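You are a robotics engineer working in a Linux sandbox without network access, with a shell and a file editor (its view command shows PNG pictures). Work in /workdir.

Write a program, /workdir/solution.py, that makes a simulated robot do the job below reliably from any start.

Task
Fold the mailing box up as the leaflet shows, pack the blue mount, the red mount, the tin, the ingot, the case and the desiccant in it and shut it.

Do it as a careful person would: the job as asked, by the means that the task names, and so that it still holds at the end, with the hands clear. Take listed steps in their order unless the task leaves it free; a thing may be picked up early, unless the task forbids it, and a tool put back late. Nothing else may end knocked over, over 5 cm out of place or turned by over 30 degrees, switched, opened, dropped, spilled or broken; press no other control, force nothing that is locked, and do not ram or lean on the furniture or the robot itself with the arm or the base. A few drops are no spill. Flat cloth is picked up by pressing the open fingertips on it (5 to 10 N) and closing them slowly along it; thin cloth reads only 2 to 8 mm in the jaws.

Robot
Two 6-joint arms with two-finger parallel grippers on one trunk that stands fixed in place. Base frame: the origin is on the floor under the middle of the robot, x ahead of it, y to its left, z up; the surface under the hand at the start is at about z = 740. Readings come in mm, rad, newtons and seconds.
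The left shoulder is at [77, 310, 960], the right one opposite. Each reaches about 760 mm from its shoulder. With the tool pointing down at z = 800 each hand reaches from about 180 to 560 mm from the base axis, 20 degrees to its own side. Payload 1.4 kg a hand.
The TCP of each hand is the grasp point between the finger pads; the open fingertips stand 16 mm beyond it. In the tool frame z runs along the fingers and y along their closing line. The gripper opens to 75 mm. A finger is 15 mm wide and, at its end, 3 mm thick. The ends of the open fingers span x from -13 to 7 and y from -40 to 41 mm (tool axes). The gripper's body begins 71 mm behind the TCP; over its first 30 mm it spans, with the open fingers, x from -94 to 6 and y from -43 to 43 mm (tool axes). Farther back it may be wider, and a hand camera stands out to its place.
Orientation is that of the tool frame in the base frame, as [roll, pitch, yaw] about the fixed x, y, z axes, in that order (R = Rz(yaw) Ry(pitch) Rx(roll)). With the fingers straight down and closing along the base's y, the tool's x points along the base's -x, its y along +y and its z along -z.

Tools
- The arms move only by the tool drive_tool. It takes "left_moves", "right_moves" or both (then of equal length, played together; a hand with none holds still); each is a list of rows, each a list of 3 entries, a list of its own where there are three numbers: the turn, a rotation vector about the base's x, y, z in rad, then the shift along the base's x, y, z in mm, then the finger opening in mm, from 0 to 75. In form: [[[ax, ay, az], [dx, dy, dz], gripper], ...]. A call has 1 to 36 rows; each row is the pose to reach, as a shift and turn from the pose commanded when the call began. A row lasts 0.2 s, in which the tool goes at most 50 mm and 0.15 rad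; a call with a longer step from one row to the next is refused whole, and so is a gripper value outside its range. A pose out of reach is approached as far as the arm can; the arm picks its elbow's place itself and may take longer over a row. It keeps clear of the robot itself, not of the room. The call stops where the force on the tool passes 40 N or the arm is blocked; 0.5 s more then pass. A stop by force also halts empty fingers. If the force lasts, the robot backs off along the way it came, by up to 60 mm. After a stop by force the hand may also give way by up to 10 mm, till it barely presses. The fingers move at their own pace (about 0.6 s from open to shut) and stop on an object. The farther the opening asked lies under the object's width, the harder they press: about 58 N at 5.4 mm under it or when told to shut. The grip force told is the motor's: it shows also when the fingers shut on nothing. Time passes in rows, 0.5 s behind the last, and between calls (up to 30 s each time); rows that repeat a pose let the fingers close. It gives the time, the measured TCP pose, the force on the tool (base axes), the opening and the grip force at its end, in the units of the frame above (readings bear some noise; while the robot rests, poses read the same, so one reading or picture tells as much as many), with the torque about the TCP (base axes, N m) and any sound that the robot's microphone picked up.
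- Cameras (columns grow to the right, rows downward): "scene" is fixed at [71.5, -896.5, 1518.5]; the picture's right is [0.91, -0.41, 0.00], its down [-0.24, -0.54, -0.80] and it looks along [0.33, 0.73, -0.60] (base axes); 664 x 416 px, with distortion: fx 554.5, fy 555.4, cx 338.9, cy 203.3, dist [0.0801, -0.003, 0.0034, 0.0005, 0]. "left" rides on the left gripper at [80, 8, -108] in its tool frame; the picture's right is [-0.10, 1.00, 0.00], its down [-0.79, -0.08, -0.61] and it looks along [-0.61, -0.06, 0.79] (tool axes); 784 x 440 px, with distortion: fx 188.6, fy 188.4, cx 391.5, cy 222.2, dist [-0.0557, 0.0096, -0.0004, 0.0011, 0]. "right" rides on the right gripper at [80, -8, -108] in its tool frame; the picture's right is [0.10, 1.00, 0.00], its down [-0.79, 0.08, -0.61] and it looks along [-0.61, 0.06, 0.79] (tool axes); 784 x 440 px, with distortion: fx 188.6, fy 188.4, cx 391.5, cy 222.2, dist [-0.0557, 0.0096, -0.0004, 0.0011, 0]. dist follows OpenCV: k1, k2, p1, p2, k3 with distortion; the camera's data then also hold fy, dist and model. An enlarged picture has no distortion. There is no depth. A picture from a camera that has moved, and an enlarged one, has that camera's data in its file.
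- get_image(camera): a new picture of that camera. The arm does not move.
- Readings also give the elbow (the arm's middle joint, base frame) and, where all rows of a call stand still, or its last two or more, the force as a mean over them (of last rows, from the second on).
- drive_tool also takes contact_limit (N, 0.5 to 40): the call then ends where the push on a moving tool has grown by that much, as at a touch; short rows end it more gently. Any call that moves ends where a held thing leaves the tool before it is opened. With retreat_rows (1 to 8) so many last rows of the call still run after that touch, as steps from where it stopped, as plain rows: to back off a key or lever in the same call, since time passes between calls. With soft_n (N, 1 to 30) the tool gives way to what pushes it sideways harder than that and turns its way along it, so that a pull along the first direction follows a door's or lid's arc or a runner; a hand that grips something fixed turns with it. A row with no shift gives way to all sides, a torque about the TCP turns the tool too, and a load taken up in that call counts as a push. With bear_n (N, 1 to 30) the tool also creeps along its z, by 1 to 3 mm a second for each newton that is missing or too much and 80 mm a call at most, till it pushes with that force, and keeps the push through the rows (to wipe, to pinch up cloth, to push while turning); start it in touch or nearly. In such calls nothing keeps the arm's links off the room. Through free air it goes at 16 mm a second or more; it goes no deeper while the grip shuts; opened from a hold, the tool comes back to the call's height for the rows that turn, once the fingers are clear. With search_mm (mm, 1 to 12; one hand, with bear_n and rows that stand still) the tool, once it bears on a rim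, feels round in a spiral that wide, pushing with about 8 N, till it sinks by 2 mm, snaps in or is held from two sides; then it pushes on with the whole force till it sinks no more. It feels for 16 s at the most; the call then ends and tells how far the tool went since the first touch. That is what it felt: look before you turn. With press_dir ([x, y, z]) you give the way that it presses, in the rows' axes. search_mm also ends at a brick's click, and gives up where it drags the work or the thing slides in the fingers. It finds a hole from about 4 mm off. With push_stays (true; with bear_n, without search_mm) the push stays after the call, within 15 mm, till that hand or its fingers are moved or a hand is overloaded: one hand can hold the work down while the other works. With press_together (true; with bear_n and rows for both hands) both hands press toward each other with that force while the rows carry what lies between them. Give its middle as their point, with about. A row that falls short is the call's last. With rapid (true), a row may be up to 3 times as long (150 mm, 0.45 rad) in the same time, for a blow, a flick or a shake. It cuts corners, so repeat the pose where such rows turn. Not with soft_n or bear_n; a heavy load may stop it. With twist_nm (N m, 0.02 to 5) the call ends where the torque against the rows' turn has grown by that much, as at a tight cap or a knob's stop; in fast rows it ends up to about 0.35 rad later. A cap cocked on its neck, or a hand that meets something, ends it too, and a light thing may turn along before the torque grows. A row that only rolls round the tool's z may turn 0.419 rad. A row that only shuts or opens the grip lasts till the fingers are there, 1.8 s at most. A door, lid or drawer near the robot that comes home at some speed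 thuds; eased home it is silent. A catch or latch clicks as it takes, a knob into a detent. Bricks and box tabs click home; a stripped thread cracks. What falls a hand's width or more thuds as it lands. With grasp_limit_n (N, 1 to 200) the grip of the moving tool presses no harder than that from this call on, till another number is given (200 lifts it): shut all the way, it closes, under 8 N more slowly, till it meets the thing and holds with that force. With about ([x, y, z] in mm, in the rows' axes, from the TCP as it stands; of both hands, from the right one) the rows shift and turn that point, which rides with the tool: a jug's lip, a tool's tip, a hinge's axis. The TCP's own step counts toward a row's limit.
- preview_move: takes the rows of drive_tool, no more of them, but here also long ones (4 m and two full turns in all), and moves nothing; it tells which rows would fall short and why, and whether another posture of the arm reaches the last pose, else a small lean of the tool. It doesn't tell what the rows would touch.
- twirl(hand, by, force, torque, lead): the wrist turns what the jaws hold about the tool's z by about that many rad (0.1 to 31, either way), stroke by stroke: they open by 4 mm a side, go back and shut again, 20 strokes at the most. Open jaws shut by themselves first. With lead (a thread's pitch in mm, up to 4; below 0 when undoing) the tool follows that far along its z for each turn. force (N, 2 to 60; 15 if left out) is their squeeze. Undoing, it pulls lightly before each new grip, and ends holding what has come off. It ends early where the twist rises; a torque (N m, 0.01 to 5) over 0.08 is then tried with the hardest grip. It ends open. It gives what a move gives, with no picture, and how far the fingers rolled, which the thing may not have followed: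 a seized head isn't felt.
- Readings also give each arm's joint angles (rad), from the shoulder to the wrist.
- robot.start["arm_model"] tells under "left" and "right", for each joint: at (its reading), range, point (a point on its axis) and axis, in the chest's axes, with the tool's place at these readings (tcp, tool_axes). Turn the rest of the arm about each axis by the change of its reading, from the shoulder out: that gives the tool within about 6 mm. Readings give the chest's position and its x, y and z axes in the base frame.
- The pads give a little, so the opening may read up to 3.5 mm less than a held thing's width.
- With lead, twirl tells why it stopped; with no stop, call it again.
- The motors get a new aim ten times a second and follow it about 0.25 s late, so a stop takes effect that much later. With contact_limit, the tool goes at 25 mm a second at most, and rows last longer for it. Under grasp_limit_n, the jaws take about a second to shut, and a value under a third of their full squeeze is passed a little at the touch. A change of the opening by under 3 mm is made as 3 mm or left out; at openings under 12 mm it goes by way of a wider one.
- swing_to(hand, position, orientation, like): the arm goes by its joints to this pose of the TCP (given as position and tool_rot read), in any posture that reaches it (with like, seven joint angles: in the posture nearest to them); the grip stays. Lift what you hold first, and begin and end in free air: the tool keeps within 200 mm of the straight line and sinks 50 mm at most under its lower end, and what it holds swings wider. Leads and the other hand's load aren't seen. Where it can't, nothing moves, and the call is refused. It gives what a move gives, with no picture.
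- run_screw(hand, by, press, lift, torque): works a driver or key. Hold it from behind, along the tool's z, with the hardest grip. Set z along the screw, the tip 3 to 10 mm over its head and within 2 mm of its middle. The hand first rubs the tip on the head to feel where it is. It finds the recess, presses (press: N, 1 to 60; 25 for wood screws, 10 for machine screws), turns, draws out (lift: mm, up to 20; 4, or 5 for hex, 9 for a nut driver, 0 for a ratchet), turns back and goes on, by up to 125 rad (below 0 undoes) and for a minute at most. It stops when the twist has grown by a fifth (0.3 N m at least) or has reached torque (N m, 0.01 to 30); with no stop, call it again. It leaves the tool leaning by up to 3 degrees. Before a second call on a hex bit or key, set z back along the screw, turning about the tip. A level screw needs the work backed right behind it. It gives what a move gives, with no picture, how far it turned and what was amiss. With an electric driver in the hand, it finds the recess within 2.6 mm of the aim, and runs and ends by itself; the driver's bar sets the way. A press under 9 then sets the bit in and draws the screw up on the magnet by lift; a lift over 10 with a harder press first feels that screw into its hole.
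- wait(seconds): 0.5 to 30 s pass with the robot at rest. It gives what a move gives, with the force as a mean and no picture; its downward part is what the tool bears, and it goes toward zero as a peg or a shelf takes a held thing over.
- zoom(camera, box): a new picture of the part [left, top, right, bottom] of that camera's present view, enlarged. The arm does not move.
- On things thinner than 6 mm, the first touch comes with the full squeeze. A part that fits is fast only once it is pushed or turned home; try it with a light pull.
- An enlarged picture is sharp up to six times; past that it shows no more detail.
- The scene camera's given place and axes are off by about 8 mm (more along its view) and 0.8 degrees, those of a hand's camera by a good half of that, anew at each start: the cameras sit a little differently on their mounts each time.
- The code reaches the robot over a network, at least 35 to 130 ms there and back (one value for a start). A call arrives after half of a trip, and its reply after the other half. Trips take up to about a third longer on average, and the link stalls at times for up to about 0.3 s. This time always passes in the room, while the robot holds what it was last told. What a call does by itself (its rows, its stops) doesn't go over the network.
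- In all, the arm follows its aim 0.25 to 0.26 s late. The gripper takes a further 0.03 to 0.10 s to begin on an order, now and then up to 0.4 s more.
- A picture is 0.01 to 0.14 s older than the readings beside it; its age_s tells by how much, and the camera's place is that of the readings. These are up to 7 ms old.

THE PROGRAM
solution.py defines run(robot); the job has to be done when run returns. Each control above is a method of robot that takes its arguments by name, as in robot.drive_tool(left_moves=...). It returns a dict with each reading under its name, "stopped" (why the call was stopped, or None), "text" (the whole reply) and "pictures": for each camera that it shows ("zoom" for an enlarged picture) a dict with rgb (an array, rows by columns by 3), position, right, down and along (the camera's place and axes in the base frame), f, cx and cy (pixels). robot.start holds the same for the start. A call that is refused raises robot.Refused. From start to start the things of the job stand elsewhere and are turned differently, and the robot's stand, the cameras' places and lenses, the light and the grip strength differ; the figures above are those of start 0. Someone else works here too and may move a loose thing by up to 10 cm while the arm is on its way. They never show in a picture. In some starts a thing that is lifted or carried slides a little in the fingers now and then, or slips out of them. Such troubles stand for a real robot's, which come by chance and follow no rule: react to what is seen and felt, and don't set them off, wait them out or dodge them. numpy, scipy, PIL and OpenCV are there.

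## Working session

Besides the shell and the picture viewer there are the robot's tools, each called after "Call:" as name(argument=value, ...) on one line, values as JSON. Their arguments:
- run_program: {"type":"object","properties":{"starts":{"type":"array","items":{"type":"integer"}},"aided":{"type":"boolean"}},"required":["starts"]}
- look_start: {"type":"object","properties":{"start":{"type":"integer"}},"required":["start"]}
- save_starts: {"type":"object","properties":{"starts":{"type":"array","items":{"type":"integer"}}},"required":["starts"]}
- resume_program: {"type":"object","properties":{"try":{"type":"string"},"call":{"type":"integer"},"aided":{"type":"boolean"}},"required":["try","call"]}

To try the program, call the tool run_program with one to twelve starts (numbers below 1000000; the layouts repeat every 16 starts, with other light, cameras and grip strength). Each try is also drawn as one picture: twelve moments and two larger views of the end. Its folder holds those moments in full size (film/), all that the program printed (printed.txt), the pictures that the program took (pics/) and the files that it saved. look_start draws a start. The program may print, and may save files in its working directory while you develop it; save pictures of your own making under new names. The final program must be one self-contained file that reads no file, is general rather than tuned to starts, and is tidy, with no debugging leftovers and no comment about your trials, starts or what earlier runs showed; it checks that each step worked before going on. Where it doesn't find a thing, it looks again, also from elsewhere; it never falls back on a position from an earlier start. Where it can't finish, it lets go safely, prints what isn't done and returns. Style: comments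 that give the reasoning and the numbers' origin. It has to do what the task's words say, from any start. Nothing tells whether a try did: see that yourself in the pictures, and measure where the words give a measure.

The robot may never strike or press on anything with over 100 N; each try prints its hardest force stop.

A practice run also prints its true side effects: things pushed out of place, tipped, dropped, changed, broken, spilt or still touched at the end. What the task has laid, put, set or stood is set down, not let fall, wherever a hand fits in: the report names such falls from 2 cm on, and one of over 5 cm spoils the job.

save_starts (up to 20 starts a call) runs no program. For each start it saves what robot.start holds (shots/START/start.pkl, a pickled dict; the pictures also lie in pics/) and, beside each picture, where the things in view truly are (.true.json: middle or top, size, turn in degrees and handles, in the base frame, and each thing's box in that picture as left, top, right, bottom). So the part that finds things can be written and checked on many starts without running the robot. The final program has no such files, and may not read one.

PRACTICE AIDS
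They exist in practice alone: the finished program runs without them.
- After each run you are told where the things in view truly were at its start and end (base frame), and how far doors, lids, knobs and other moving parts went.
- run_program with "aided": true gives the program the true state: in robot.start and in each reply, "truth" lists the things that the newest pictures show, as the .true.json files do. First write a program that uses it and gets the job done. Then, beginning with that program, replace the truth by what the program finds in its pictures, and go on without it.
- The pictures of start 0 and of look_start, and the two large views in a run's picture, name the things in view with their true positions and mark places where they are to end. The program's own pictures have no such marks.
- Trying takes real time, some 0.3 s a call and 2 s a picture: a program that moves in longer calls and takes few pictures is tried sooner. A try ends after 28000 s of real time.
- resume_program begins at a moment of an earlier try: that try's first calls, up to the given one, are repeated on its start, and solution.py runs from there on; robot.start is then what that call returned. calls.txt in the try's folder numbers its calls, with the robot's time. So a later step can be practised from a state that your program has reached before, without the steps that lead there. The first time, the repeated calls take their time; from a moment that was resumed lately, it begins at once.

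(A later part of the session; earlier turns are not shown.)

Call:
run_program(starts=[164,165,170,172,174,167], aided=true)

```text
start 164: the program ran to its end; ended at 761 s after 431 calls; force stops 0; side effects: none; picture: runs/104_start164/film.png
truly, at the start (base frame, mm): mailing box middle [419.0, 184.0, 741.0], turned -2.0 degrees; blue mount middle [461.0, -146.0, 749.0], turned 166.0 degrees; mailing box inside top [419.0, 186.0, 743.0], turned -2.0 degrees; red mount middle [288.0, -197.0, 749.0], turned -21.0 degrees; tin middle [325.0, -74.0, 750.0], turned -45.0 degrees; ingot middle [354.0, -286.0, 748.0], turned 109.0 degrees; case middle [405.0, -58.0, 749.0], turned 0.0 degrees; desiccant middle [558.0, -107.0, 751.0], turned -88.0 degrees; mailing box left front ear middle [295.0, 76.0, 741.0], turned to -0.0 degrees (shut 90.0, open 0.0); mailing box left side middle [299.0, 189.0, 741.0], turned to 0.0 degrees (shut 90.0, open 0.0); mailing box front wall middle [415.0, 74.0, 741.0], turned to -0.0 degrees (shut 90.0, open 0.0); mailing box wall top middle [415.0, 46.0, 741.0], turned to -0.0 degrees (shut 90.0, open 0.0); mailing box inner wall middle [414.0, 20.0, 741.0], turned to 0.0 degrees (shut 90.0, open 0.0); mailing box left back ear middle [303.0, 299.0, 741.0], turned to 0.0 degrees (shut 90.0, open 0.0); mailing box back wall middle [423.0, 295.0, 741.0], turned to -0.0 degrees (shut 90.0, open 0.0); mailing box right front ear middle [536.0, 68.0, 741.0], turned to -0.0 degrees (shut 90.0, open 0.0)
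truly, at the end (base frame, mm): mailing box middle [398.0, 131.0, 741.0], turned 1.0 degrees; blue mount middle [461.0, -146.0, 749.0], turned 166.0 degrees; mailing box inside top [398.0, 133.0, 743.0], turned 1.0 degrees; red mount middle [288.0, -197.0, 749.0], turned -21.0 degrees; tin middle [368.0, -150.0, 750.0], turned -65.0 degrees; ingot middle [354.0, -286.0, 748.0], turned 109.0 degrees; case middle [429.0, -230.0, 749.0], turned 10.0 degrees; desiccant middle [502.0, -308.0, 751.0], turned 134.0 degrees; mailing box right lid wing middle [505.0, 353.0, 742.0], turned to 0.2 degrees (shut 90.0, open 0.0); mailing box lid middle [395.0, 348.0, 742.0], turned to -0.0 degrees (shut 90.0, open 0.0); mailing box right back ear middle [499.0, 243.0, 765.0], turned to -11.6 degrees (shut 90.0, open 0.0); mailing box lid flap middle [393.0, 449.0, 742.0], turned to 0.0 degrees (shut 90.0, open 0.0); mailing box back wall middle [396.0, 242.0, 742.0], turned to 0.0 degrees (shut 90.0, open 0.0); mailing box left lid wing middle [284.0, 349.0, 742.0], turned to 0.1 degrees (shut 90.0, open 0.0); mailing box right side middle [495.0, 133.0, 766.0], turned to 88.7 degrees (shut 90.0, open 0.0); mailing box left back ear middle [295.0, 240.0, 765.0], turned to -9.9 degrees (shut 90.0, open 0.0)
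truly, parts that move: mailing box left front ear turns from 90 (shut) to 0 (open) degrees: -0 at the start, -23.9 to 145.4 on the way, 89.6 at the end; mailing box left side turns from 90 (shut) to 0 (open) degrees: 0 at the start, 0 to 146.4 on the way, 88.7 at the end; mailing box front wall turns from 90 (shut) to 0 (open) degrees: -0 at the start, -0.8 to 90.8 on the way, 89.5 at the end; mailing box wall top turns from 90 (shut) to 0 (open) degrees: -0 at the start, -0.1 to 97.5 on the way, 80.2 at the end; mailing box inner wall turns from 90 (shut) to 0 (open) degrees: 0 at the start, 0 to 109.2 on the way, 98.8 at the end; mailing box left back ear turns from 90 (shut) to 0 (open) degrees: 0 at the start, -24.3 to 0.3 on the way, -9.9 at the end; mailing box back wall turns from 90 (shut) to 0 (open) degrees: -0 at the start, -1.9 to 0.2 on the way, 0 at the end; mailing box right front ear turns from 90 (shut) to 0 (open) degrees: -0 at the start, -26.8 to 145.1 on the way, 89.6 at the end

start 165: the program ran to its end; ended at 676 s after 400 calls; force stops 0; side effects: none; picture: runs/104_start165/film.png
truly, at the start (base frame, mm): mailing box middle [380.0, 240.0, 741.0], turned 16.0 degrees; blue mount middle [249.0, -110.0, 749.0], turned -25.0 degrees; mailing box inside top [380.0, 241.0, 743.0], turned 16.0 degrees; red mount middle [432.0, -36.0, 749.0], turned -152.0 degrees; tin middle [564.0, -172.0, 750.0], turned -179.0 degrees; ingot middle [459.0, -114.0, 748.0], turned -18.0 degrees; case middle [341.0, -162.0, 749.0], turned 111.0 degrees; desiccant middle [568.0, 26.0, 751.0], turned 45.0 degrees; mailing box left front ear middle [296.0, 98.0, 741.0], turned to -0.0 degrees (shut 90.0, open 0.0); mailing box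 left side middle [264.0, 206.0, 741.0], turned to 0.0 degrees (shut 90.0, open 0.0); mailing box front wall middle [411.0, 133.0, 741.0], turned to -0.0 degrees (shut 90.0, open 0.0); mailing box wall top middle [419.0, 107.0, 741.0], turned to -0.0 degrees (shut 90.0, open 0.0); mailing box inner wall middle [426.0, 81.0, 741.0], turned to 0.0 degrees (shut 90.0, open 0.0); mailing box left back ear middle [234.0, 312.0, 741.0], turned to 0.0 degrees (shut 90.0, open 0.0); mailing box back wall middle [349.0, 346.0, 741.0], turned to -0.0 degrees (shut 90.0, open 0.0); mailing box right front ear middle [527.0, 165.0, 741.0], turned to -0.0 degrees (shut 90.0, open 0.0)
truly, at the end (base frame, mm): mailing box middle [389.0, 125.0, 741.0], turned 1.0 degrees; blue mount middle [359.0, -262.0, 749.0], turned -94.0 degrees; mailing box inside top [389.0, 127.0, 743.0], turned 1.0 degrees; red mount middle [457.0, -205.0, 749.0], turned -169.0 degrees; tin middle [564.0, -172.0, 750.0], turned -179.0 degrees; ingot middle [521.0, -262.0, 748.0], turned 6.0 degrees; case middle [341.0, -162.0, 749.0], turned 111.0 degrees; desiccant middle [563.0, -76.0, 751.0], turned 38.0 degrees; mailing box right lid wing middle [496.0, 346.0, 742.0], turned to 0.4 degrees (shut 90.0, open 0.0); mailing box lid middle [385.0, 341.0, 742.0], turned to -0.1 degrees (shut 90.0, open 0.0); mailing box right back ear middle [489.0, 236.0, 765.0], turned to -11.5 degrees (shut 90.0, open 0.0); mailing box lid flap middle [384.0, 442.0, 742.0], turned to 0.0 degrees (shut 90.0, open 0.0); mailing box back wall middle [387.0, 236.0, 742.0], turned to 0.0 degrees (shut 90.0, open 0.0); leaflet middle [721.0, 319.0, 873.0], turned -74.0 degrees; mailing box left lid wing middle [275.0, 343.0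, 742.0], turned to 0.3 degrees (shut 90.0, open 0.0); mailing box left back ear middle [289.0, 234.0, 765.0], turned to -1.2 degrees (shut 90.0, open 0.0)
truly, parts that move: mailing box left front ear turns from 90 (shut) to 0 (open) degrees: -0 at the start, -6.6 to 146.2 on the way, 89.6 at the end; mailing box left side turns from 90 (shut) to 0 (open) degrees: 0 at the start, 0 to 139 on the way, 88.7 at the end; mailing box front wall turns from 90 (shut) to 0 (open) degrees: -0 at the start, -0.7 to 91.7 on the way, 89.5 at the end; mailing box wall top turns from 90 (shut) to 0 (open) degrees: -0 at the start, -0.1 to 98.4 on the way, 80.4 at the end; mailing box inner wall turns from 90 (shut) to 0 (open) degrees: 0 at the start, 0 to 105.2 on the way, 98.7 at the end; mailing box left back ear turns from 90 (shut) to 0 (open) degrees: 0 at the start, -6.7 to 0.3 on the way, -1.2 at the end; mailing box back wall turns from 90 (shut) to 0 (open) degrees: -0 at the start, -2 to 0.3 on the way, 0 at the end; mailing box right front ear turns from 90 (shut) to 0 (open) degrees: -0 at the start, -27 to 145.9 on the way, 89.6 at the end

start 170: the program ran to its end; ended at 696 s after 401 calls; force stops 0; side effects: none; picture: runs/104_start170/film.png
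truly, at the start (base frame, mm): mailing box middle [409.0, 154.0, 741.0], turned 24.0 degrees; blue mount middle [444.0, -116.0, 749.0], turned 18.0 degrees; mailing box inside top [409.0, 156.0, 743.0], turned 24.0 degrees; red mount middle [315.0, -355.0, 749.0], turned -22.0 degrees; tin middle [296.0, -197.0, 750.0], turned 80.0 degrees; ingot middle [332.0, -82.0, 748.0], turned 98.0 degrees; case middle [462.0, -216.0, 749.0], turned 92.0 degrees; desiccant middle [605.0, -147.0, 751.0], turned -162.0 degrees; mailing box left side middle [300.0, 104.0, 741.0], turned to 0.0 degrees (shut 90.0, open 0.0); mailing box left front ear middle [346.0, 2.0, 741.0], turned to -0.0 degrees (shut 90.0, open 0.0); mailing box left back ear middle [254.0, 205.0, 741.0], turned to 0.0 degrees (shut 90.0, open 0.0); mailing box front wall middle [455.0, 53.0, 741.0], turned to -0.0 degrees (shut 90.0, open 0.0); mailing box back wall middle [364.0, 255.0, 741.0], turned to -0.0 degrees (shut 90.0, open 0.0); mailing box wall top middle [467.0, 28.0, 741.0], turned to -0.0 degrees (shut 90.0, open 0.0); mailing box inner wall middle [478.0, 4.0, 741.0], turned to -0.0 degrees (shut 90.0, open 0.0); mailing box left lid wing middle [218.0, 308.0, 741.0], turned to 0.0 degrees (shut 90.0, open 0.0)
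truly, at the end (base frame, mm): mailing box middle [407.0, 123.0, 741.0], turned 0.0 degrees; blue mount middle [372.0, -255.0, 749.0], turned -3.0 degrees; mailing box inside top [407.0, 125.0, 743.0], turned 0.0 degrees; red mount middle [315.0, -355.0, 749.0], turned -22.0 degrees; tin middle [296.0, -197.0, 750.0], turned 80.0 degrees; ingot middle [442.0, -317.0, 748.0], turned 89.0 degrees; case middle [462.0, -216.0, 749.0], turned 92.0 degrees; desiccant middle [605.0, -147.0, 751.0], turned -162.0 degrees; mailing box right lid wing middle [516.0, 343.0, 742.0], turned to 0.4 degrees (shut 90.0, open 0.0); mailing box lid middle [405.0, 339.0, 742.0], turned to -0.0 degrees (shut 90.0, open 0.0); mailing box right back ear middle [508.0, 233.0, 765.0], turned to -11.2 degrees (shut 90.0, open 0.0); mailing box lid flap middle [405.0, 441.0, 742.0], turned to 0.0 degrees (shut 90.0, open 0.0); mailing box back wall middle [406.0, 234.0, 742.0], turned to 0.0 degrees (shut 90.0, open 0.0); mailing box left lid wing middle [295.0, 342.0, 742.0], turned to 0.2 degrees (shut 90.0, open 0.0); mailing box left back ear middle [309.0, 233.0, 765.0], turned to -0.9 degrees (shut 90.0, open 0.0); mailing box right side middle [504.0, 124.0, 766.0], turned to 88.7 degrees (shut 90.0, open 0.0)
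truly, parts that move: mailing box left side turns from 90 (shut) to 0 (open) degrees: 0 at the start, 0 to 138.7 on the way, 88.7 at the end; mailing box left front ear turns from 90 (shut) to 0 (open) degrees: -0 at the start, -6 to 146.1 on the way, 89.6 at the end; mailing box left back ear turns from 90 (shut) to 0 (open) degrees: 0 at the start, -6.2 to 0.2 on the way, -0.9 at the end; mailing box front wall turns from 90 (shut) to 0 (open) degrees: -0 at the start, -2.4 to 91.8 on the way, 89.5 at the end; mailing box back wall turns from 90 (shut) to 0 (open) degrees: -0 at the start, -2 to 0.2 on the way, 0 at the end; mailing box wall top turns from 90 (shut) to 0 (open) degrees: -0 at the start, -0.1 to 97.9 on the way, 80.1 at the end; mailing box inner wall turns from 90 (shut) to 0 (open) degrees: -0 at the start, -0 to 109.8 on the way, 98.9 at the end; mailing box left lid wing turns from 90 (shut) to 0 (open) degrees: 0 at the start, 0 to 0.2 on the way, 0.2 at the end

start 172: the program ran to its end; ended at 824 s after 482 calls; force stops 0; side effects: none; picture: runs/104_start172/film.png
truly, at the start (base frame, mm): mailing box middle [432.0, 135.0, 741.0], turned 17.0 degrees; blue mount middle [581.0, -169.0, 749.0], turned 29.0 degrees; mailing box inside top [431.0, 137.0, 743.0], turned 17.0 degrees; red mount middle [322.0, -202.0, 749.0], turned 149.0 degrees; tin middle [419.0, -319.0, 750.0], turned -147.0 degrees; ingot middle [485.0, -208.0, 748.0], turned 170.0 degrees; case middle [534.0, -319.0, 749.0], turned 172.0 degrees; desiccant middle [457.0, -111.0, 751.0], turned -152.0 degrees; mailing box left side middle [316.0, 101.0, 741.0], turned to 0.0 degrees (shut 90.0, open 0.0); mailing box left front ear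 middle [348.0, -7.0, 741.0], turned to -0.0 degrees (shut 90.0, open 0.0); mailing box left back ear middle [285.0, 207.0, 741.0], turned to 0.0 degrees (shut 90.0, open 0.0); mailing box front wall middle [463.0, 29.0, 741.0], turned to -0.0 degrees (shut 90.0, open 0.0); mailing box wall top middle [471.0, 3.0, 741.0], turned to -0.0 degrees (shut 90.0, open 0.0); mailing box inner wall middle [479.0, -23.0, 741.0], turned to 0.0 degrees (shut 90.0, open 0.0); mailing box back wall middle [400.0, 242.0, 741.0], turned to -0.0 degrees (shut 90.0, open 0.0); mailing box left lid wing middle [263.0, 314.0, 741.0], turned to 0.0 degrees (shut 90.0, open 0.0)
truly, at the end (base frame, mm): mailing box middle [408.0, 124.0, 741.0], turned 1.0 degrees; blue mount middle [581.0, -169.0, 749.0], turned 29.0 degrees; mailing box inside top [408.0, 126.0, 743.0], turned 1.0 degrees; red mount middle [322.0, -202.0, 749.0], turned 149.0 degrees; tin middle [419.0, -319.0, 750.0], turned -147.0 degrees; ingot middle [485.0, -208.0, 748.0], turned 170.0 degrees; case middle [534.0, -319.0, 749.0], turned 172.0 degrees; desiccant middle [523.0, -164.0, 751.0], turned -151.0 degrees; mailing box right lid wing middle [514.0, 346.0, 742.0], turned to 0.6 degrees (shut 90.0, open 0.0); mailing box lid middle [403.0, 341.0, 741.0], turned to -0.0 degrees (shut 90.0, open 0.0); mailing box right back ear middle [508.0, 236.0, 765.0], turned to -12.0 degrees (shut 90.0, open 0.0); mailing box lid flap middle [401.0, 442.0, 742.0], turned to 0.0 degrees (shut 90.0, open 0.0); mailing box back wall middle [405.0, 235.0, 741.0], turned to -0.0 degrees (shut 90.0, open 0.0); mailing box left lid wing middle [293.0, 342.0, 742.0], turned to 0.1 degrees (shut 90.0, open 0.0); mailing box right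 side middle [505.0, 126.0, 766.0], turned to 88.7 degrees (shut 90.0, open 0.0); mailing box left back ear middle [304.0, 232.0, 765.0], turned to -8.4 degrees (shut 90.0, open 0.0)
truly, parts that move: mailing box left side turns from 90 (shut) to 0 (open) degrees: 0 at the start, 0 to 143.8 on the way, 88.7 at the end; mailing box left front ear turns from 90 (shut) to 0 (open) degrees: -0 at the start, -21.3 to 146.1 on the way, 89.6 at the end; mailing box left back ear turns from 90 (shut) to 0 (open) degrees: 0 at the start, -21.3 to 0.1 on the way, -8.4 at the end; mailing box front wall turns from 90 (shut) to 0 (open) degrees: -0 at the start, -1 to 90.9 on the way, 89.5 at the end; mailing box wall top turns from 90 (shut) to 0 (open) degrees: -0 at the start, -0.1 to 97.8 on the way, 80.4 at the end; mailing box inner wall turns from 90 (shut) to 0 (open) degrees: 0 at the start, 0 to 111.1 on the way, 98.6 at the end; mailing box back wall turns from 90 (shut) to 0 (open) degrees: -0 at the start, -2 to 0.5 on the way, -0 at the end; mailing box left lid wing turns from 90 (shut) to 0 (open) degrees: 0 at the start, 0 to 0.2 on the way, 0.1 at the end

start 174: the program ran to its end; ended at 1021 s after 584 calls; force stops 1, the hardest at 40 N; side effects: none; picture: runs/104_start174/film.png
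truly, at the start (base frame, mm): mailing box middle [496.0, 235.0, 741.0], turned -31.0 degrees; blue mount middle [510.0, -25.0, 749.0], turned -134.0 degrees; mailing box inside top [496.0, 236.0, 743.0], turned -31.0 degrees; red mount middle [560.0, -333.0, 749.0], turned 117.0 degrees; tin middle [453.0, -270.0, 750.0], turned -53.0 degrees; ingot middle [656.0, -184.0, 748.0], turned 14.0 degrees; case middle [621.0, -110.0, 749.0], turned 127.0 degrees; desiccant middle [366.0, -188.0, 751.0], turned 14.0 degrees; mailing box inner wall middle [412.0, 93.0, 741.0], turned to 0.0 degrees (shut 90.0, open 0.0); mailing box left front ear middle [335.0, 199.0, 741.0], turned to -0.0 degrees (shut 90.0, open 0.0); mailing box wall top middle [425.0, 116.0, 741.0], turned to -0.0 degrees (shut 90.0, open 0.0); mailing box front wall middle [439.0, 139.0, 741.0], turned to -0.0 degrees (shut 90.0, open 0.0); mailing box left side middle [392.0, 296.0, 741.0], turned to 0.0 degrees (shut 90.0, open 0.0); mailing box right front ear middle [542.0, 77.0, 741.0], turned to -0.0 degrees (shut 90.0, open 0.0); mailing box right side middle [600.0, 173.0, 741.0], turned to 0.0 degrees (shut 90.0, open 0.0); mailing box left back ear middle [448.0, 391.0, 741.0], turned to 0.0 degrees (shut 90.0, open 0.0)
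truly, at the end (base frame, mm): mailing box middle [395.0, 121.0, 741.0], turned 0.0 degrees; blue mount middle [463.0, -157.0, 749.0], turned 159.0 degrees; mailing box inside top [395.0, 123.0, 743.0], turned 0.0 degrees; red mount middle [560.0, -333.0, 749.0], turned 117.0 degrees; tin middle [453.0, -270.0, 750.0], turned -53.0 degrees; ingot middle [656.0, -184.0, 748.0], turned 14.0 degrees; case middle [621.0, -110.0, 749.0], turned 127.0 degrees; desiccant middle [366.0, -188.0, 751.0], turned 14.0 degrees; mailing box right lid wing middle [505.0, 341.0, 742.0], turned to 0.4 degrees (shut 90.0, open 0.0); mailing box lid middle [394.0, 337.0, 742.0], turned to -0.1 degrees (shut 90.0, open 0.0); mailing box right back ear middle [496.0, 231.0, 765.0], turned to -9.8 degrees (shut 90.0, open 0.0); mailing box lid flap middle [394.0, 438.0, 742.0], turned to 0.1 degrees (shut 90.0, open 0.0); mailing box back wall middle [395.0, 232.0, 742.0], turned to 0.1 degrees (shut 90.0, open 0.0); mailing box left lid wing middle [284.0, 340.0, 742.0], turned to 0.3 degrees (shut 90.0, open 0.0); mailing box right side middle [492.0, 121.0, 766.0], turned to 88.8 degrees (shut 90.0, open 0.0); mailing box left back ear middle [294.0, 231.0, 765.0], turned to -8.5 degrees (shut 90.0, open 0.0)
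truly, parts that move: mailing box inner wall turns from 90 (shut) to 0 (open) degrees: 0 at the start, 0 to 110.6 on the way, 98.3 at the end; mailing box left front ear turns from 90 (shut) to 0 (open) degrees: -0 at the start, -21.1 to 145.6 on the way, 89.6 at the end; mailing box wall top turns from 90 (shut) to 0 (open) degrees: -0 at the start, -0.1 to 98.1 on the way, 80.7 at the end; mailing box front wall turns from 90 (shut) to 0 (open) degrees: -0 at the start, -0.5 to 91.3 on the way, 89.5 at the end; mailing box left side turns from 90 (shut) to 0 (open) degrees: 0 at the start, 0 to 143.7 on the way, 88.8 at the end; mailing box right front ear turns from 90 (shut) to 0 (open) degrees: -0 at the start, -24 to 146.2 on the way, 89.6 at the end; mailing box right side turns from 90 (shut) to 0 (open) degrees: 0 at the start, 0 to 146.6 on the way, 88.8 at the end; mailing box left back ear turns from 90 (shut) to 0 (open) degrees: 0 at the start, -21.1 to 0.6 on the way, -8.5 at the end

start 167: the program ran to its end; ended at 653 s after 383 calls; force stops 0; side effects: none; picture: runs/104_start167/film.png
truly, at the start (base frame, mm): mailing box middle [468.0, 92.0, 741.0], turned -3.0 degrees; blue mount middle [373.0, -186.0, 749.0], turned -61.0 degrees; mailing box inside top [468.0, 94.0, 743.0], turned -3.0 degrees; red mount middle [502.0, -272.0, 749.0], turned -158.0 degrees; tin middle [481.0, -377.0, 750.0], turned 49.0 degrees; ingot middle [696.0, -197.0, 748.0], turned -62.0 degrees; case middle [607.0, -236.0, 749.0], turned 175.0 degrees; desiccant middle [401.0, -302.0, 751.0], turned 25.0 degrees; mailing box left front ear middle [342.0, -14.0, 741.0], turned to -0.0 degrees (shut 90.0, open 0.0); mailing box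 left side middle [348.0, 99.0, 741.0], turned to 0.0 degrees (shut 90.0, open 0.0); mailing box front wall middle [463.0, -18.0, 741.0], turned to -0.0 degrees (shut 90.0, open 0.0); mailing box wall top middle [461.0, -45.0, 741.0], turned to -0.0 degrees (shut 90.0, open 0.0); mailing box inner wall middle [460.0, -72.0, 741.0], turned to 0.0 degrees (shut 90.0, open 0.0); mailing box left back ear middle [354.0, 209.0, 741.0], turned to 0.0 degrees (shut 90.0, open 0.0); mailing box back wall middle [474.0, 203.0, 741.0], turned to -0.0 degrees (shut 90.0, open 0.0); mailing box right front ear middle [583.0, -26.0, 741.0], turned to -0.0 degrees (shut 90.0, open 0.0)
truly, at the end (base frame, mm): mailing box middle [386.0, 126.0, 741.0], turned 1.0 degrees; blue mount middle [373.0, -186.0, 749.0], turned -61.0 degrees; mailing box inside top [386.0, 127.0, 743.0], turned 1.0 degrees; red mount middle [502.0, -272.0, 749.0], turned -158.0 degrees; tin middle [481.0, -377.0, 750.0], turned 49.0 degrees; ingot middle [696.0, -197.0, 748.0], turned -62.0 degrees; case middle [607.0, -236.0, 749.0], turned 175.0 degrees; desiccant middle [401.0, -302.0, 751.0], turned 25.0 degrees; mailing box right lid wing middle [494.0, 346.0, 742.0], turned to 0.5 degrees (shut 90.0, open 0.0); mailing box lid middle [383.0, 342.0, 742.0], turned to -0.1 degrees (shut 90.0, open 0.0); mailing box right back ear middle [487.0, 236.0, 765.0], turned to -11.0 degrees (shut 90.0, open 0.0); mailing box lid flap middle [382.0, 443.0, 742.0], turned to 0.1 degrees (shut 90.0, open 0.0); mailing box back wall middle [384.0, 236.0, 742.0], turned to 0.1 degrees (shut 90.0, open 0.0); mailing box left lid wing middle [273.0, 344.0, 742.0], turned to 0.1 degrees (shut 90.0, open 0.0); mailing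 box right side middle [483.0, 127.0, 766.0], turned to 88.7 degrees (shut 90.0, open 0.0); mailing box left back ear middle [283.0, 234.0, 765.0], turned to -8.7 degrees (shut 90.0, open 0.0)
truly, parts that move: mailing box left front ear turns from 90 (shut) to 0 (open) degrees: -0 at the start, -22 to 145.6 on the way, 89.6 at the end; mailing box left side turns from 90 (shut) to 0 (open) degrees: 0 at the start, 0 to 144 on the way, 88.7 at the end; mailing box front wall turns from 90 (shut) to 0 (open) degrees: -0 at the start, -1.5 to 91.1 on the way, 89.5 at the end; mailing box wall top turns from 90 (shut) to 0 (open) degrees: -0 at the start, -0.1 to 97.8 on the way, 79.8 at the end; mailing box inner wall turns from 90 (shut) to 0 (open) degrees: 0 at the start, 0 to 109.8 on the way, 99.2 at the end; mailing box left back ear turns from 90 (shut) to 0 (open) degrees: 0 at the start, -21.9 to 0.2 on the way, -8.7 at the end; mailing box back wall turns from 90 (shut) to 0 (open) degrees: -0 at the start, -2 to 0.6 on the way, 0.1 at the end; mailing box right front ear turns from 90 (shut) to 0 (open) degrees: -0 at the start, -25.8 to 145.6 on the way, 89.6 at the end
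```

```bash
cd /workdir && for d in runs/104_*; do echo == $d; grep -E 'seat_tabs|press_wall|RAISE|unhold' $d/log.txt | sed 's/  */ /g' | awk -v p=0 '/seat_tabs|press_wall|RAISE/{print}' | cut -c1-200 | head -30; done
```

```text
== runs/104_start164
[408 723s] seat_tabs:1690<act r tip [ -2.8 -83.4 24.2] lag [-2.8 -0.4 -5.8] o 17.9 g 0.1 F [-8.8, -8.8, -0.6] m 32 
[409 725s] seat_tabs:1691<act r tip [ -1.8 -81.2 25.2] lag [-1.8 1.8 -4.8] o 9.1 g 20.5 F [3.7, 3.7, 0.1] m 32 
[410 726s] seat_tabs:1695<act r tip [ -1.8 -81.2 24.9] lag [-0. -0. -0.2] o 9.1 g 19.7 F [-1.5, -0.3, 0.1] m 32 
[411 727s] seat_tabs:1690<act r tip [ -1.2 -81.8 28.2] lag [-1.1 1.2 -1.8] o 18.2 g 0.0 F [10.4, 10.7, -1.4] m 32 
[412 729s] seat_tabs:1691<act r tip [ -1.5 -81.7 27.5] lag [-1.5 1.3 -2.5] o 9.5 g 8.2 F [-2.8, -2.3, 0.3] m 32 
[413 732s] seat_tabs:1694<act r tip [ -1.7 -82.4 24.9] lag [-1.7 0.6 -5.1] o 9.5 g 7.3 F [2.3, 2.0, 8.2] m 32 heard: click, click
[414 734s] seat_tabs:1695<act r tip [ -1.6 -81.8 27. ] lag [0.1 0.7 2.1] o 9.5 g 7.1 F [-4.0, -5.3, 0.2] m 32 
[415 735s] seat_tabs:1698<act r tip [ -1.6 -81.8 25.3] lag [0.1 0.7 0.4] o 25.5 g 0.1 F [0.5, 1.0, 0.3] m 33 
[416 736s] seat_tabs:1699<act r tip [ -1.8 -83.3 75.6] lag [-1.8 -0.3 -4.3] o 25.5 g 0.2 F [-5.6, -5.9, -3.0] m 27 
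== runs/104_start165
[380 644s] seat_tabs:1690<act r tip [ -0.9 -84. 26.3] lag [-0.9 -1. -3.7] o 18.4 g 0.1 F [3.9, 2.8, -1.8] m 32 
[381 646s] seat_tabs:1691<act r tip [ -0. -82.3 26.3] lag [ 0. 0.8 -3.7] o 9.9 g 5.1 F [-1.3, -0.2, 0.8] m 32 
[382 649s] seat_tabs:1694<act r tip [ 0.1 -82.9 25. ] lag [ 0.1 0.1 -5. ] o 9.5 g 4.6 F [0.4, 1.1, 6.7] m 32 heard: click, click
[383 650s] seat_tabs:1695<act r tip [ -0.3 -82.1 25.3] lag [-0.4 0.9 0.3] o 9.5 g 4.8 F [3.2, 4.9, 3.1] m 31 
[384 652s] seat_tabs:1698<act r tip [ -0.1 -82.4 25.3] lag [-0.2 0.6 0.3] o 24.5 g 0.2 F [0.4, 0.0, 0.5] m 31 
[385 653s] seat_tabs:1699<act r tip [ -0.2 -82.5 75.9] lag [-0.2 0.5 -4.1] o 24.5 g 0.2 F [7.1, 9.3, -1.4] m 24 
== runs/104_start167
[359 615s] seat_tabs:1690<act r tip [ -2.1 -83.7 22.3] lag [-2.1 -0.7 -7.7] o 17.8 g 0.1 F [2.0, 1.8, -1.7] m 36 
[360 617s] seat_tabs:1691<act r tip [ -0.3 -80.3 25.5] lag [-0.3 2.7 -4.5] o 9.2 g 20.1 F [0.6, 1.6, 0.4] m 36 
[361 618s] seat_tabs:1695<act r tip [ -0.7 -79.9 25.5] lag [-0.4 0.4 0. ] o 9.2 g 19.5 F [3.5, 3.8, -0.2] m 36 
[362 619s] seat_tabs:1690<act r tip [ -2.3 -84. 25.8] lag [-2.3 -1. -4.2] o 18.3 g 0.0 F [-7.7, -9.5, 0.9] m 35 
[363 621s] seat_tabs:1691<act r tip [ -0.5 -80.9 27.6] lag [-0.5 2.1 -2.4] o 9.2 g 8.7 F [-1.4, -1.4, -0.3] m 35 
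[364 624s] seat_tabs:1694<act r tip [ -1.5 -81.9 25.3] lag [-1.5 1.1 -4.7] o 9.2 g 8.4 F [0.4, -0.6, 7.8] m 35 
[365 626s] seat_tabs:1694<act r tip [ -1.2 -82.2 24. ] lag [-1.2 0.8 -6. ] o 9.5 g 8.4 F [0.7, 1.9, 11.6] m 35 heard: click, click
[366 628s] seat_tabs:1695<act r tip [ -1.3 -80.9 25.5] lag [-0.1 1.3 1.6] o 9.5 g 8.3 F [-4.0, -5.9, 0.7] m 35 
[367 629s] seat_tabs:1698<act r tip [ -1.1 -80.2 25.3] lag [0.1 2. 1.4] o 25.3 g 0.0 F [0.7, 0.9, 0.0] m 35 
[368 630s] seat_tabs:1699<act r tip [ -2.5 -82.3 75.8] lag [-2.5 0.7 -4.2] o 25.3 g 0.1 F [6.9, 7.5, -1.7] m 28 
== runs/104_start170
[380 660s] seat_tabs:1690<act r tip [ -0.3 -83.4 26.3] lag [-0.3 -0.4 -3.7] o 18.4 g 0.0 F [12.0, 11.3, -2.5] m 31 
[381 662s] seat_tabs:1691<act r tip [ -0.4 -82.2 25.7] lag [-0.4 0.8 -4.3] o 9.3 g 9.3 F [-1.7, -1.6, 0.0] m 32 
[382 666s] seat_tabs:1694<act r tip [ -0.6 -83.4 23.7] lag [-0.6 -0.4 -6.3] o 9.3 g 8.9 F [-0.6, -0.6, 7.4] m 32 
[383 668s] seat_tabs:1694<act r tip [ -0.9 -83.7 22.9] lag [-0.9 -0.7 -7.1] o 9.3 g 9.7 F [1.8, 3.1, 11.3] m 32 heard: click, click
[384 670s] seat_tabs:1695<act r tip [ -0.6 -82.9 25.1] lag [0.2 0.8 2.1] o 9.4 g 9.7 F [-13.4, -11.0, 1.1] m 32 
[385 671s] seat_tabs:1698<act r tip [ -1.2 -83.4 23.1] lag [-0.3 0.2 0.2] o 25.3 g 0.1 F [0.8, 0.3, 0.6] m 33 
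[386 672s] seat_tabs:1699<act r tip [ -2.6 -83.8 75.7] lag [-2.6 -0.7 -4.3] o 25.3 g 0.1 F [-0.8, 0.2, -2.6] m 27 
== runs/104_start172
[395 665s] seat_tabs:1690<act r tip [ -1.9 -82.1 26.1] lag [-1.9 0.9 -3.9] o 17.9 g 0.0 F [2.9, 1.9, -0.3] m 22 
[396 667s] seat_tabs:1691<act r tip [ -1.6 -81. 26.5] lag [-1.6 2. -3.5] o 9.5 g 9.2 F [6.0, 5.8, -0.6] m 23 
[397 670s] seat_tabs:1694<act r tip [ -2.2 -82.1 24.8] lag [-2.2 0.9 -5.2] o 9.5 g 9.7 F [1.2, 0.8, 8.1] m 23 
[398 672s] seat_tabs:1694<act r tip [ -2.1 -82.2 24.6] lag [-2.1 0.8 -5.4] o 9.5 g 9.2 F [0.4, 1.0, 11.7] m 23 
[399 674s] seat_tabs:1694<act r tip [ -2.4 -82.6 21.2] lag [-2.4 0.4 -8.8] o 8.6 g 39.4 F [1.9, 1.2, 15.2] m 23 
[400 676s] seat_tabs:1694<act r tip [ -2.3 -84. 19.5] lag [ -2.3 -1. -10.5] o 8.6 g 39.8 F [-1.8, -0.4, 19.7] m 23 
[401 678s] seat_tabs:1695<act r tip [ -1.8 -81.8 22.8] lag [0.4 2.2 3.3] o 8.6 g 39.9 F [-2.1, -1.8, 0.5] m 24 
[402 679s] seat_tabs:1690<act r tip [ -1.6 -82.6 27.8] lag [-1.5 0.4 -2.2] o 17.6 g 0.0 F [9.3, 9.9, -2.5] m 23 
[403 681s] seat_tabs:1691<act r tip [ -1.3 -81.5 27.7] lag [-1.3 1.5 -2.3] o 8.9 g 21.1 F [-1.8, -1.4, -0.1] m 23 
[404 682s] seat_tabs:1695<act r tip [ -1.2 -81.3 28.1] lag [0.2 0.2 0.4] o 8.9 g 21.7 F [2.4, 2.6, 0.0] m 23 
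[405 683s] seat_tabs:1690<act r tip [ -0.6 -79. 30.1] lag [-0.6 4. 0.1] o 18.1 g 1.5 F [-0.6, 0.1, -0.3] m 23 
[406 685s] seat_tabs:1691<act r tip [ -1.3 -80.2 29.7] lag [-1.3 2.8 -0.3] o 12.1 g 9.6 F [-2.3, -2.0, -0.2] m 23 
[407 688s] seat_tabs:1694<act r tip [ -2.3 -80.9 28.5] lag [-2.3 2. -1.5] o 12.0 g 10.0 F [0.1, 0.3, 8.6] m 23 
[408 690s] seat_tabs:1694<act r tip [ -2.5 -81.5 27. ] lag [-2.5 1.5 -3. ] o 12.0 g 9.2 F [1.4, 1.5, 12.6] m 23 
[409 692s] seat_tabs:1694<act r tip [ -2.6 -81.2 18.7] lag [ -2.6 1.8 -11.3] o 12.7 g 7.9 F [-1.4, -0.2, 13.2] m 23 
[410 694s] seat_tabs:1694<act r tip [ -2.9 -81.2 7.1] lag [ -2.9 1.8 -22.9] o 13.9 g 9.0 F [-0.5, 0.1, 14.7] m 24 
[411 696s] seat_tabs:1695<act r tip [ -2.3 -79.2 7.9] lag [0.6 2. 0.7] o 13.8 g 7.8 F [-5.4, -3.9, -1.2] m 24 
[412 698s] seat_tabs:1690<act r tip [ -1.3 -79.6 20. ] lag [ -1.3 3.4 -10. ] o 18.3 g 1.4 F [0.1, 0.5, -3.3] m 23 
[413 700s] seat_tabs:1691<act r tip [ -1.4 -80.1 22.4] lag [-1.4 2.9 -7.6] o 13.1 g 8.9 F [-0.5, 0.7, -2.7] m 23 
[414 702s] seat_tabs:1694<act r tip [ -1.7 -80.9 19.7] lag [ -1.7 2.1 -10.3] o 13.0 g 8.0 F [1.4, 2.8, 6.4] m 23 
[415 704s] seat_tabs:1694<act r tip [ -2.6 -81.3 18.8] lag [ -2.6 1.7 -11.2] o 13.0 g 8.0 F [2.4, 2.5, 11.2] m 23 
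[416 706s] seat_tabs:1694<act r tip [ -2.8 -81.1 16.9] lag [ -2.8 1.9 -13.2] o 13.1 g 8.9 F [0.9, 2.1, 13.3] m 24 
[417 708s] seat_tabs:1694<act r tip [ -2.9 -80.7 9.1] lag [ -2.9 2.3 -21. ] o 14.2 g 9.5 F [-0.3, 0.7, 14.5] m 24 
[418 711s] seat_tabs:1695<act r tip [ -2.6 -79.4 9.6] lag [0.3 1.3 0.5] o 14.1 g 7.6 F [-5.3, -3.3, -2.7] m 24 
[419 713s] seat_tabs:1698<act r tip [ -2.1 -78.2 10.1] lag [0.8 2.5 1.1] o 25.1 g 0.0 F [-2.3, 0.2, 0.4] m 24 
[420 714s] seat_tabs:1699<act r tip [ -2.6 -82.8 71.5] lag [-2.6 0.2 -8.5] o 25.0 g 0.0 F [6.4, 6.1, -2.1] m 16 
[458 784s] seat_tabs:1690<act r tip [ -1.9 -83.6 23.6] lag [-1.9 -0.6 -6.4] o 18.4 g 0.0 F [-1.8, -0.9, -1.1] m 22 
[459 786s] seat_tabs:1691<act r tip [ -1.4 -81.5 26.3] lag [-1.4 1.5 -3.7] o 8.5 g 49.5 F [1.6, 1.4, -0.1] m 22 
[460 787s] seat_tabs:1695<act r tip [ -1.5 -81.6 25.8] lag [-0.1 -0.1 -0.5] o 8.5 g 49.5 F [5.7, 5.3, -0.1] m 22 
[461 788s] seat_tabs:1690<act r tip [ -1. -79.2 27.3] lag [-1. 3.8 -2.7] o 18.3 g 0.8 F [0.9, 3.1, 0.9] m 23 
== runs/104_start174
[199 323s] RAISE row 6 (left hand): the arm was blocked (hand on something outside); the commanded pose is now the measured one play:307 move:347 fork:1454 g:59
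[252 416s] RAISE row 7 (left hand): the arm was blocked (hand on something outside); the commanded pose is now the measured one play:307 move:347 fork:1454 g:59
[275 454s] RAISE row 7 (left hand): the force on the tool passed its limit at 40 N (the readings are from after the stop); the commanded pose is now the measured one play:307 move:347 fork:1454 g:59
[497 860s] seat_tabs:1690<act r tip [ -1.3 -83.6 25.5] lag [-1.3 -0.6 -4.5] o 17.6 g 0.1 F [-3.7, -2.2, -0.9] m 33 stops so far: 3, the hardest at 40 N
[498 862s] seat_tabs:1691<act r tip [ -0.2 -81.3 28.2] lag [-0.2 1.7 -1.8] o 9.0 g 19.2 F [0.2, 1.3, 0.3] m 32 stops so far: 3, the hardest at 40 N
[499 862s] seat_tabs:1695<act r tip [ -1.1 -81.6 27.3] lag [-0.9 -0.3 -0.9] o 9.0 g 19.6 F [-3.5, -3.2, -0.1] m 32 stops so far: 3, the hardest at 40 N
[500 864s] seat_tabs:1690<act r tip [ 0.1 -78.6 29.3] lag [ 0.1 4.4 -0.7] o 18.4 g 1.6 F [2.9, 3.0, 0.1] m 33 stops so far: 3, the hardest at 40 N
[501 866s] seat_tabs:1691<act r tip [ -0.3 -80.7 29.3] lag [-0.3 2.3 -0.7] o 13.0 g 6.5 F [1.8, 1.9, 0.6] m 33 stops so far: 3, the hardest at 40 N
[502 869s] seat_tabs:1694<act r tip [ -0.4 -81.3 28. ] lag [-0.3 1.7 -2. ] o 13.0 g 5.8 F [-2.5, -3.2, 9.0] m 33 stops so far: 3, the hardest at 40 N
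[503 871s] seat_tabs:1694<act r tip [ -0.5 -81.5 25. ] lag [-0.5 1.5 -5.1] o 13.3 g 7.8 F [-0.4, -1.8, 11.7] m 33 stops so far: 3, the hardest at 40 N
[504 873s] seat_tabs:1694<act r tip [ -0.7 -81.2 21.5] lag [-0.7 1.8 -8.5] o 13.7 g 9.8 F [1.1, 1.5, 13.4] m 33 stops so far: 3, the hardest at 40 N
[505 875s] seat_tabs:1694<act r tip [ -2.4 -81.8 7.4] lag [ -2.3 1.2 -22.6] o 14.8 g 9.0 F [1.1, 1.7, 13.3] m 34 stops so far: 3, the hardest at 40 N
[506 878s] seat_tabs:1695<act r tip [ -1.1 -79.1 9.3] lag [1.2 2.6 1.9] o 14.8 g 8.4 F [-0.2, -1.1, 0.8] m 34 stops so far: 3, the hardest at 40 N
[507 879s] seat_tabs:1690<act r tip [ -0.9 -78.7 20.7] lag [-0.9 4.3 -9.3] o 18.0 g 1.1 F [1.7, 1.8, -2.9] m 34 stops so far: 3, the hardest at 40 N
[508 881s] seat_tabs:1691<act r tip [ -0.9 -79.6 22.8] lag [-0.9 3.4 -7.2] o 13.7 g 6.7 F [0.2, -0.3, -3.3] m 33 stops so far: 3, the hardest at 40 N
[509 883s] seat_tabs:1694<act r tip [ -1.2 -81.4 20.9] lag [-1.2 1.6 -9.1] o 13.7 g 7.0 F [0.6, 1.3, 6.7] m 33 stops so far: 3, the hardest at 40 N
[510 886s] seat_tabs:1694<act r tip [ -1.2 -81.3 19.9] lag [ -1.1 1.7 -10.1] o 13.7 g 6.6 F [1.4, 1.7, 9.8] m 33 stops so far: 3, the hardest at 40 N
[511 888s] seat_tabs:1694<act r tip [ -1.3 -81.8 16.7] lag [ -1.3 1.2 -13.3] o 14.0 g 8.9 F [-1.1, -0.6, 12.1] m 33 stops so far: 3, the hardest at 40 N
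[512 890s] seat_tabs:1694<act r tip [ -2.7 -83.2 1. ] lag [ -2.7 -0.2 -29. ] o 14.8 g 7.0 F [0.8, 1.9, 11.9] m 34 stops so far: 3, the hardest at 40 N
[513 892s] seat_tabs:1695<act r tip [ -1.5 -80.2 3.3] lag [1.2 3. 2.3] o 14.4 g 7.0 F [-1.7, -0.2, 0.2] m 34 stops so far: 3, the hardest at 40 N
[514 893s] seat_tabs:1690<act r tip [ -1.1 -79.6 19.9] lag [ -1.1 3.4 -10.1] o 19.1 g 0.6 F [-7.8, -5.3, -1.4] m 33 stops so far: 3, the hardest at 40 N
[515 895s] seat_tabs:1691<act r tip [ -1.5 -80.3 21.2] lag [-1.5 2.7 -8.8] o 14.0 g 7.9 F [2.2, 1.3, -1.0] m 33 stops so far: 3, the hardest at 40 N
[516 898s] seat_tabs:1694<act r tip [ -1.5 -80.8 20. ] lag [ -1.5 2.2 -10. ] o 14.0 g 7.0 F [0.9, 3.0, 8.0] m 33 stops so far: 3, the hardest at 40 N
[517 900s] seat_tabs:1694<act r tip [ -1.7 -81.4 19.1] lag [ -1.7 1.6 -10.9] o 14.0 g 7.2 F [1.5, 1.7, 9.4] m 33 stops so far: 3, the hardest at 40 N
[518 902s] seat_tabs:1694<act r tip [ -2.2 -81.9 16. ] lag [ -2.2 1.1 -14. ] o 14.4 g 8.4 F [-2.0, -0.8, 12.0] m 33 stops so far: 3, the hardest at 40 N
[519 904s] seat_tabs:1694<act r tip [ -2. -82.3 5.1] lag [ -2. 0.7 -24.9] o 15.1 g 7.5 F [0.1, 0.2, 13.0] m 34 stops so far: 3, the hardest at 40 N
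[520 906s] seat_tabs:1695<act r tip [ -0.9 -79.5 6.1] lag [1.1 2.9 1. ] o 15.1 g 7.0 F [7.5, 6.4, -0.4] m 34 stops so far: 3, the hardest at 40 N
[521 908s] seat_tabs:1698<act r tip [ -0.8 -79.7 6. ] lag [1.2 2.6 1. ] o 25.2 g 0.8 F [-1.0, 0.0, -1.1] m 34 stops so far: 3, the hardest at 40 N
[522 909s] seat_tabs:1699<act r tip [ -2.4 -82.4 75.6] lag [-2.4 0.6 -4.4] o 25.2 g 0.0 F [-5.3, -5.0, -1.6] m 25 stops so far: 3, the hardest at 40 N
[560 982s] seat_tabs:1690<act r tip [ -1. -83.5 25.4] lag [-1. -0.5 -4.6] o 17.6 g 0.1 F [-7.2, -5.2, 0.4] m 32 stops so far: 3, the hardest at 40 N
```

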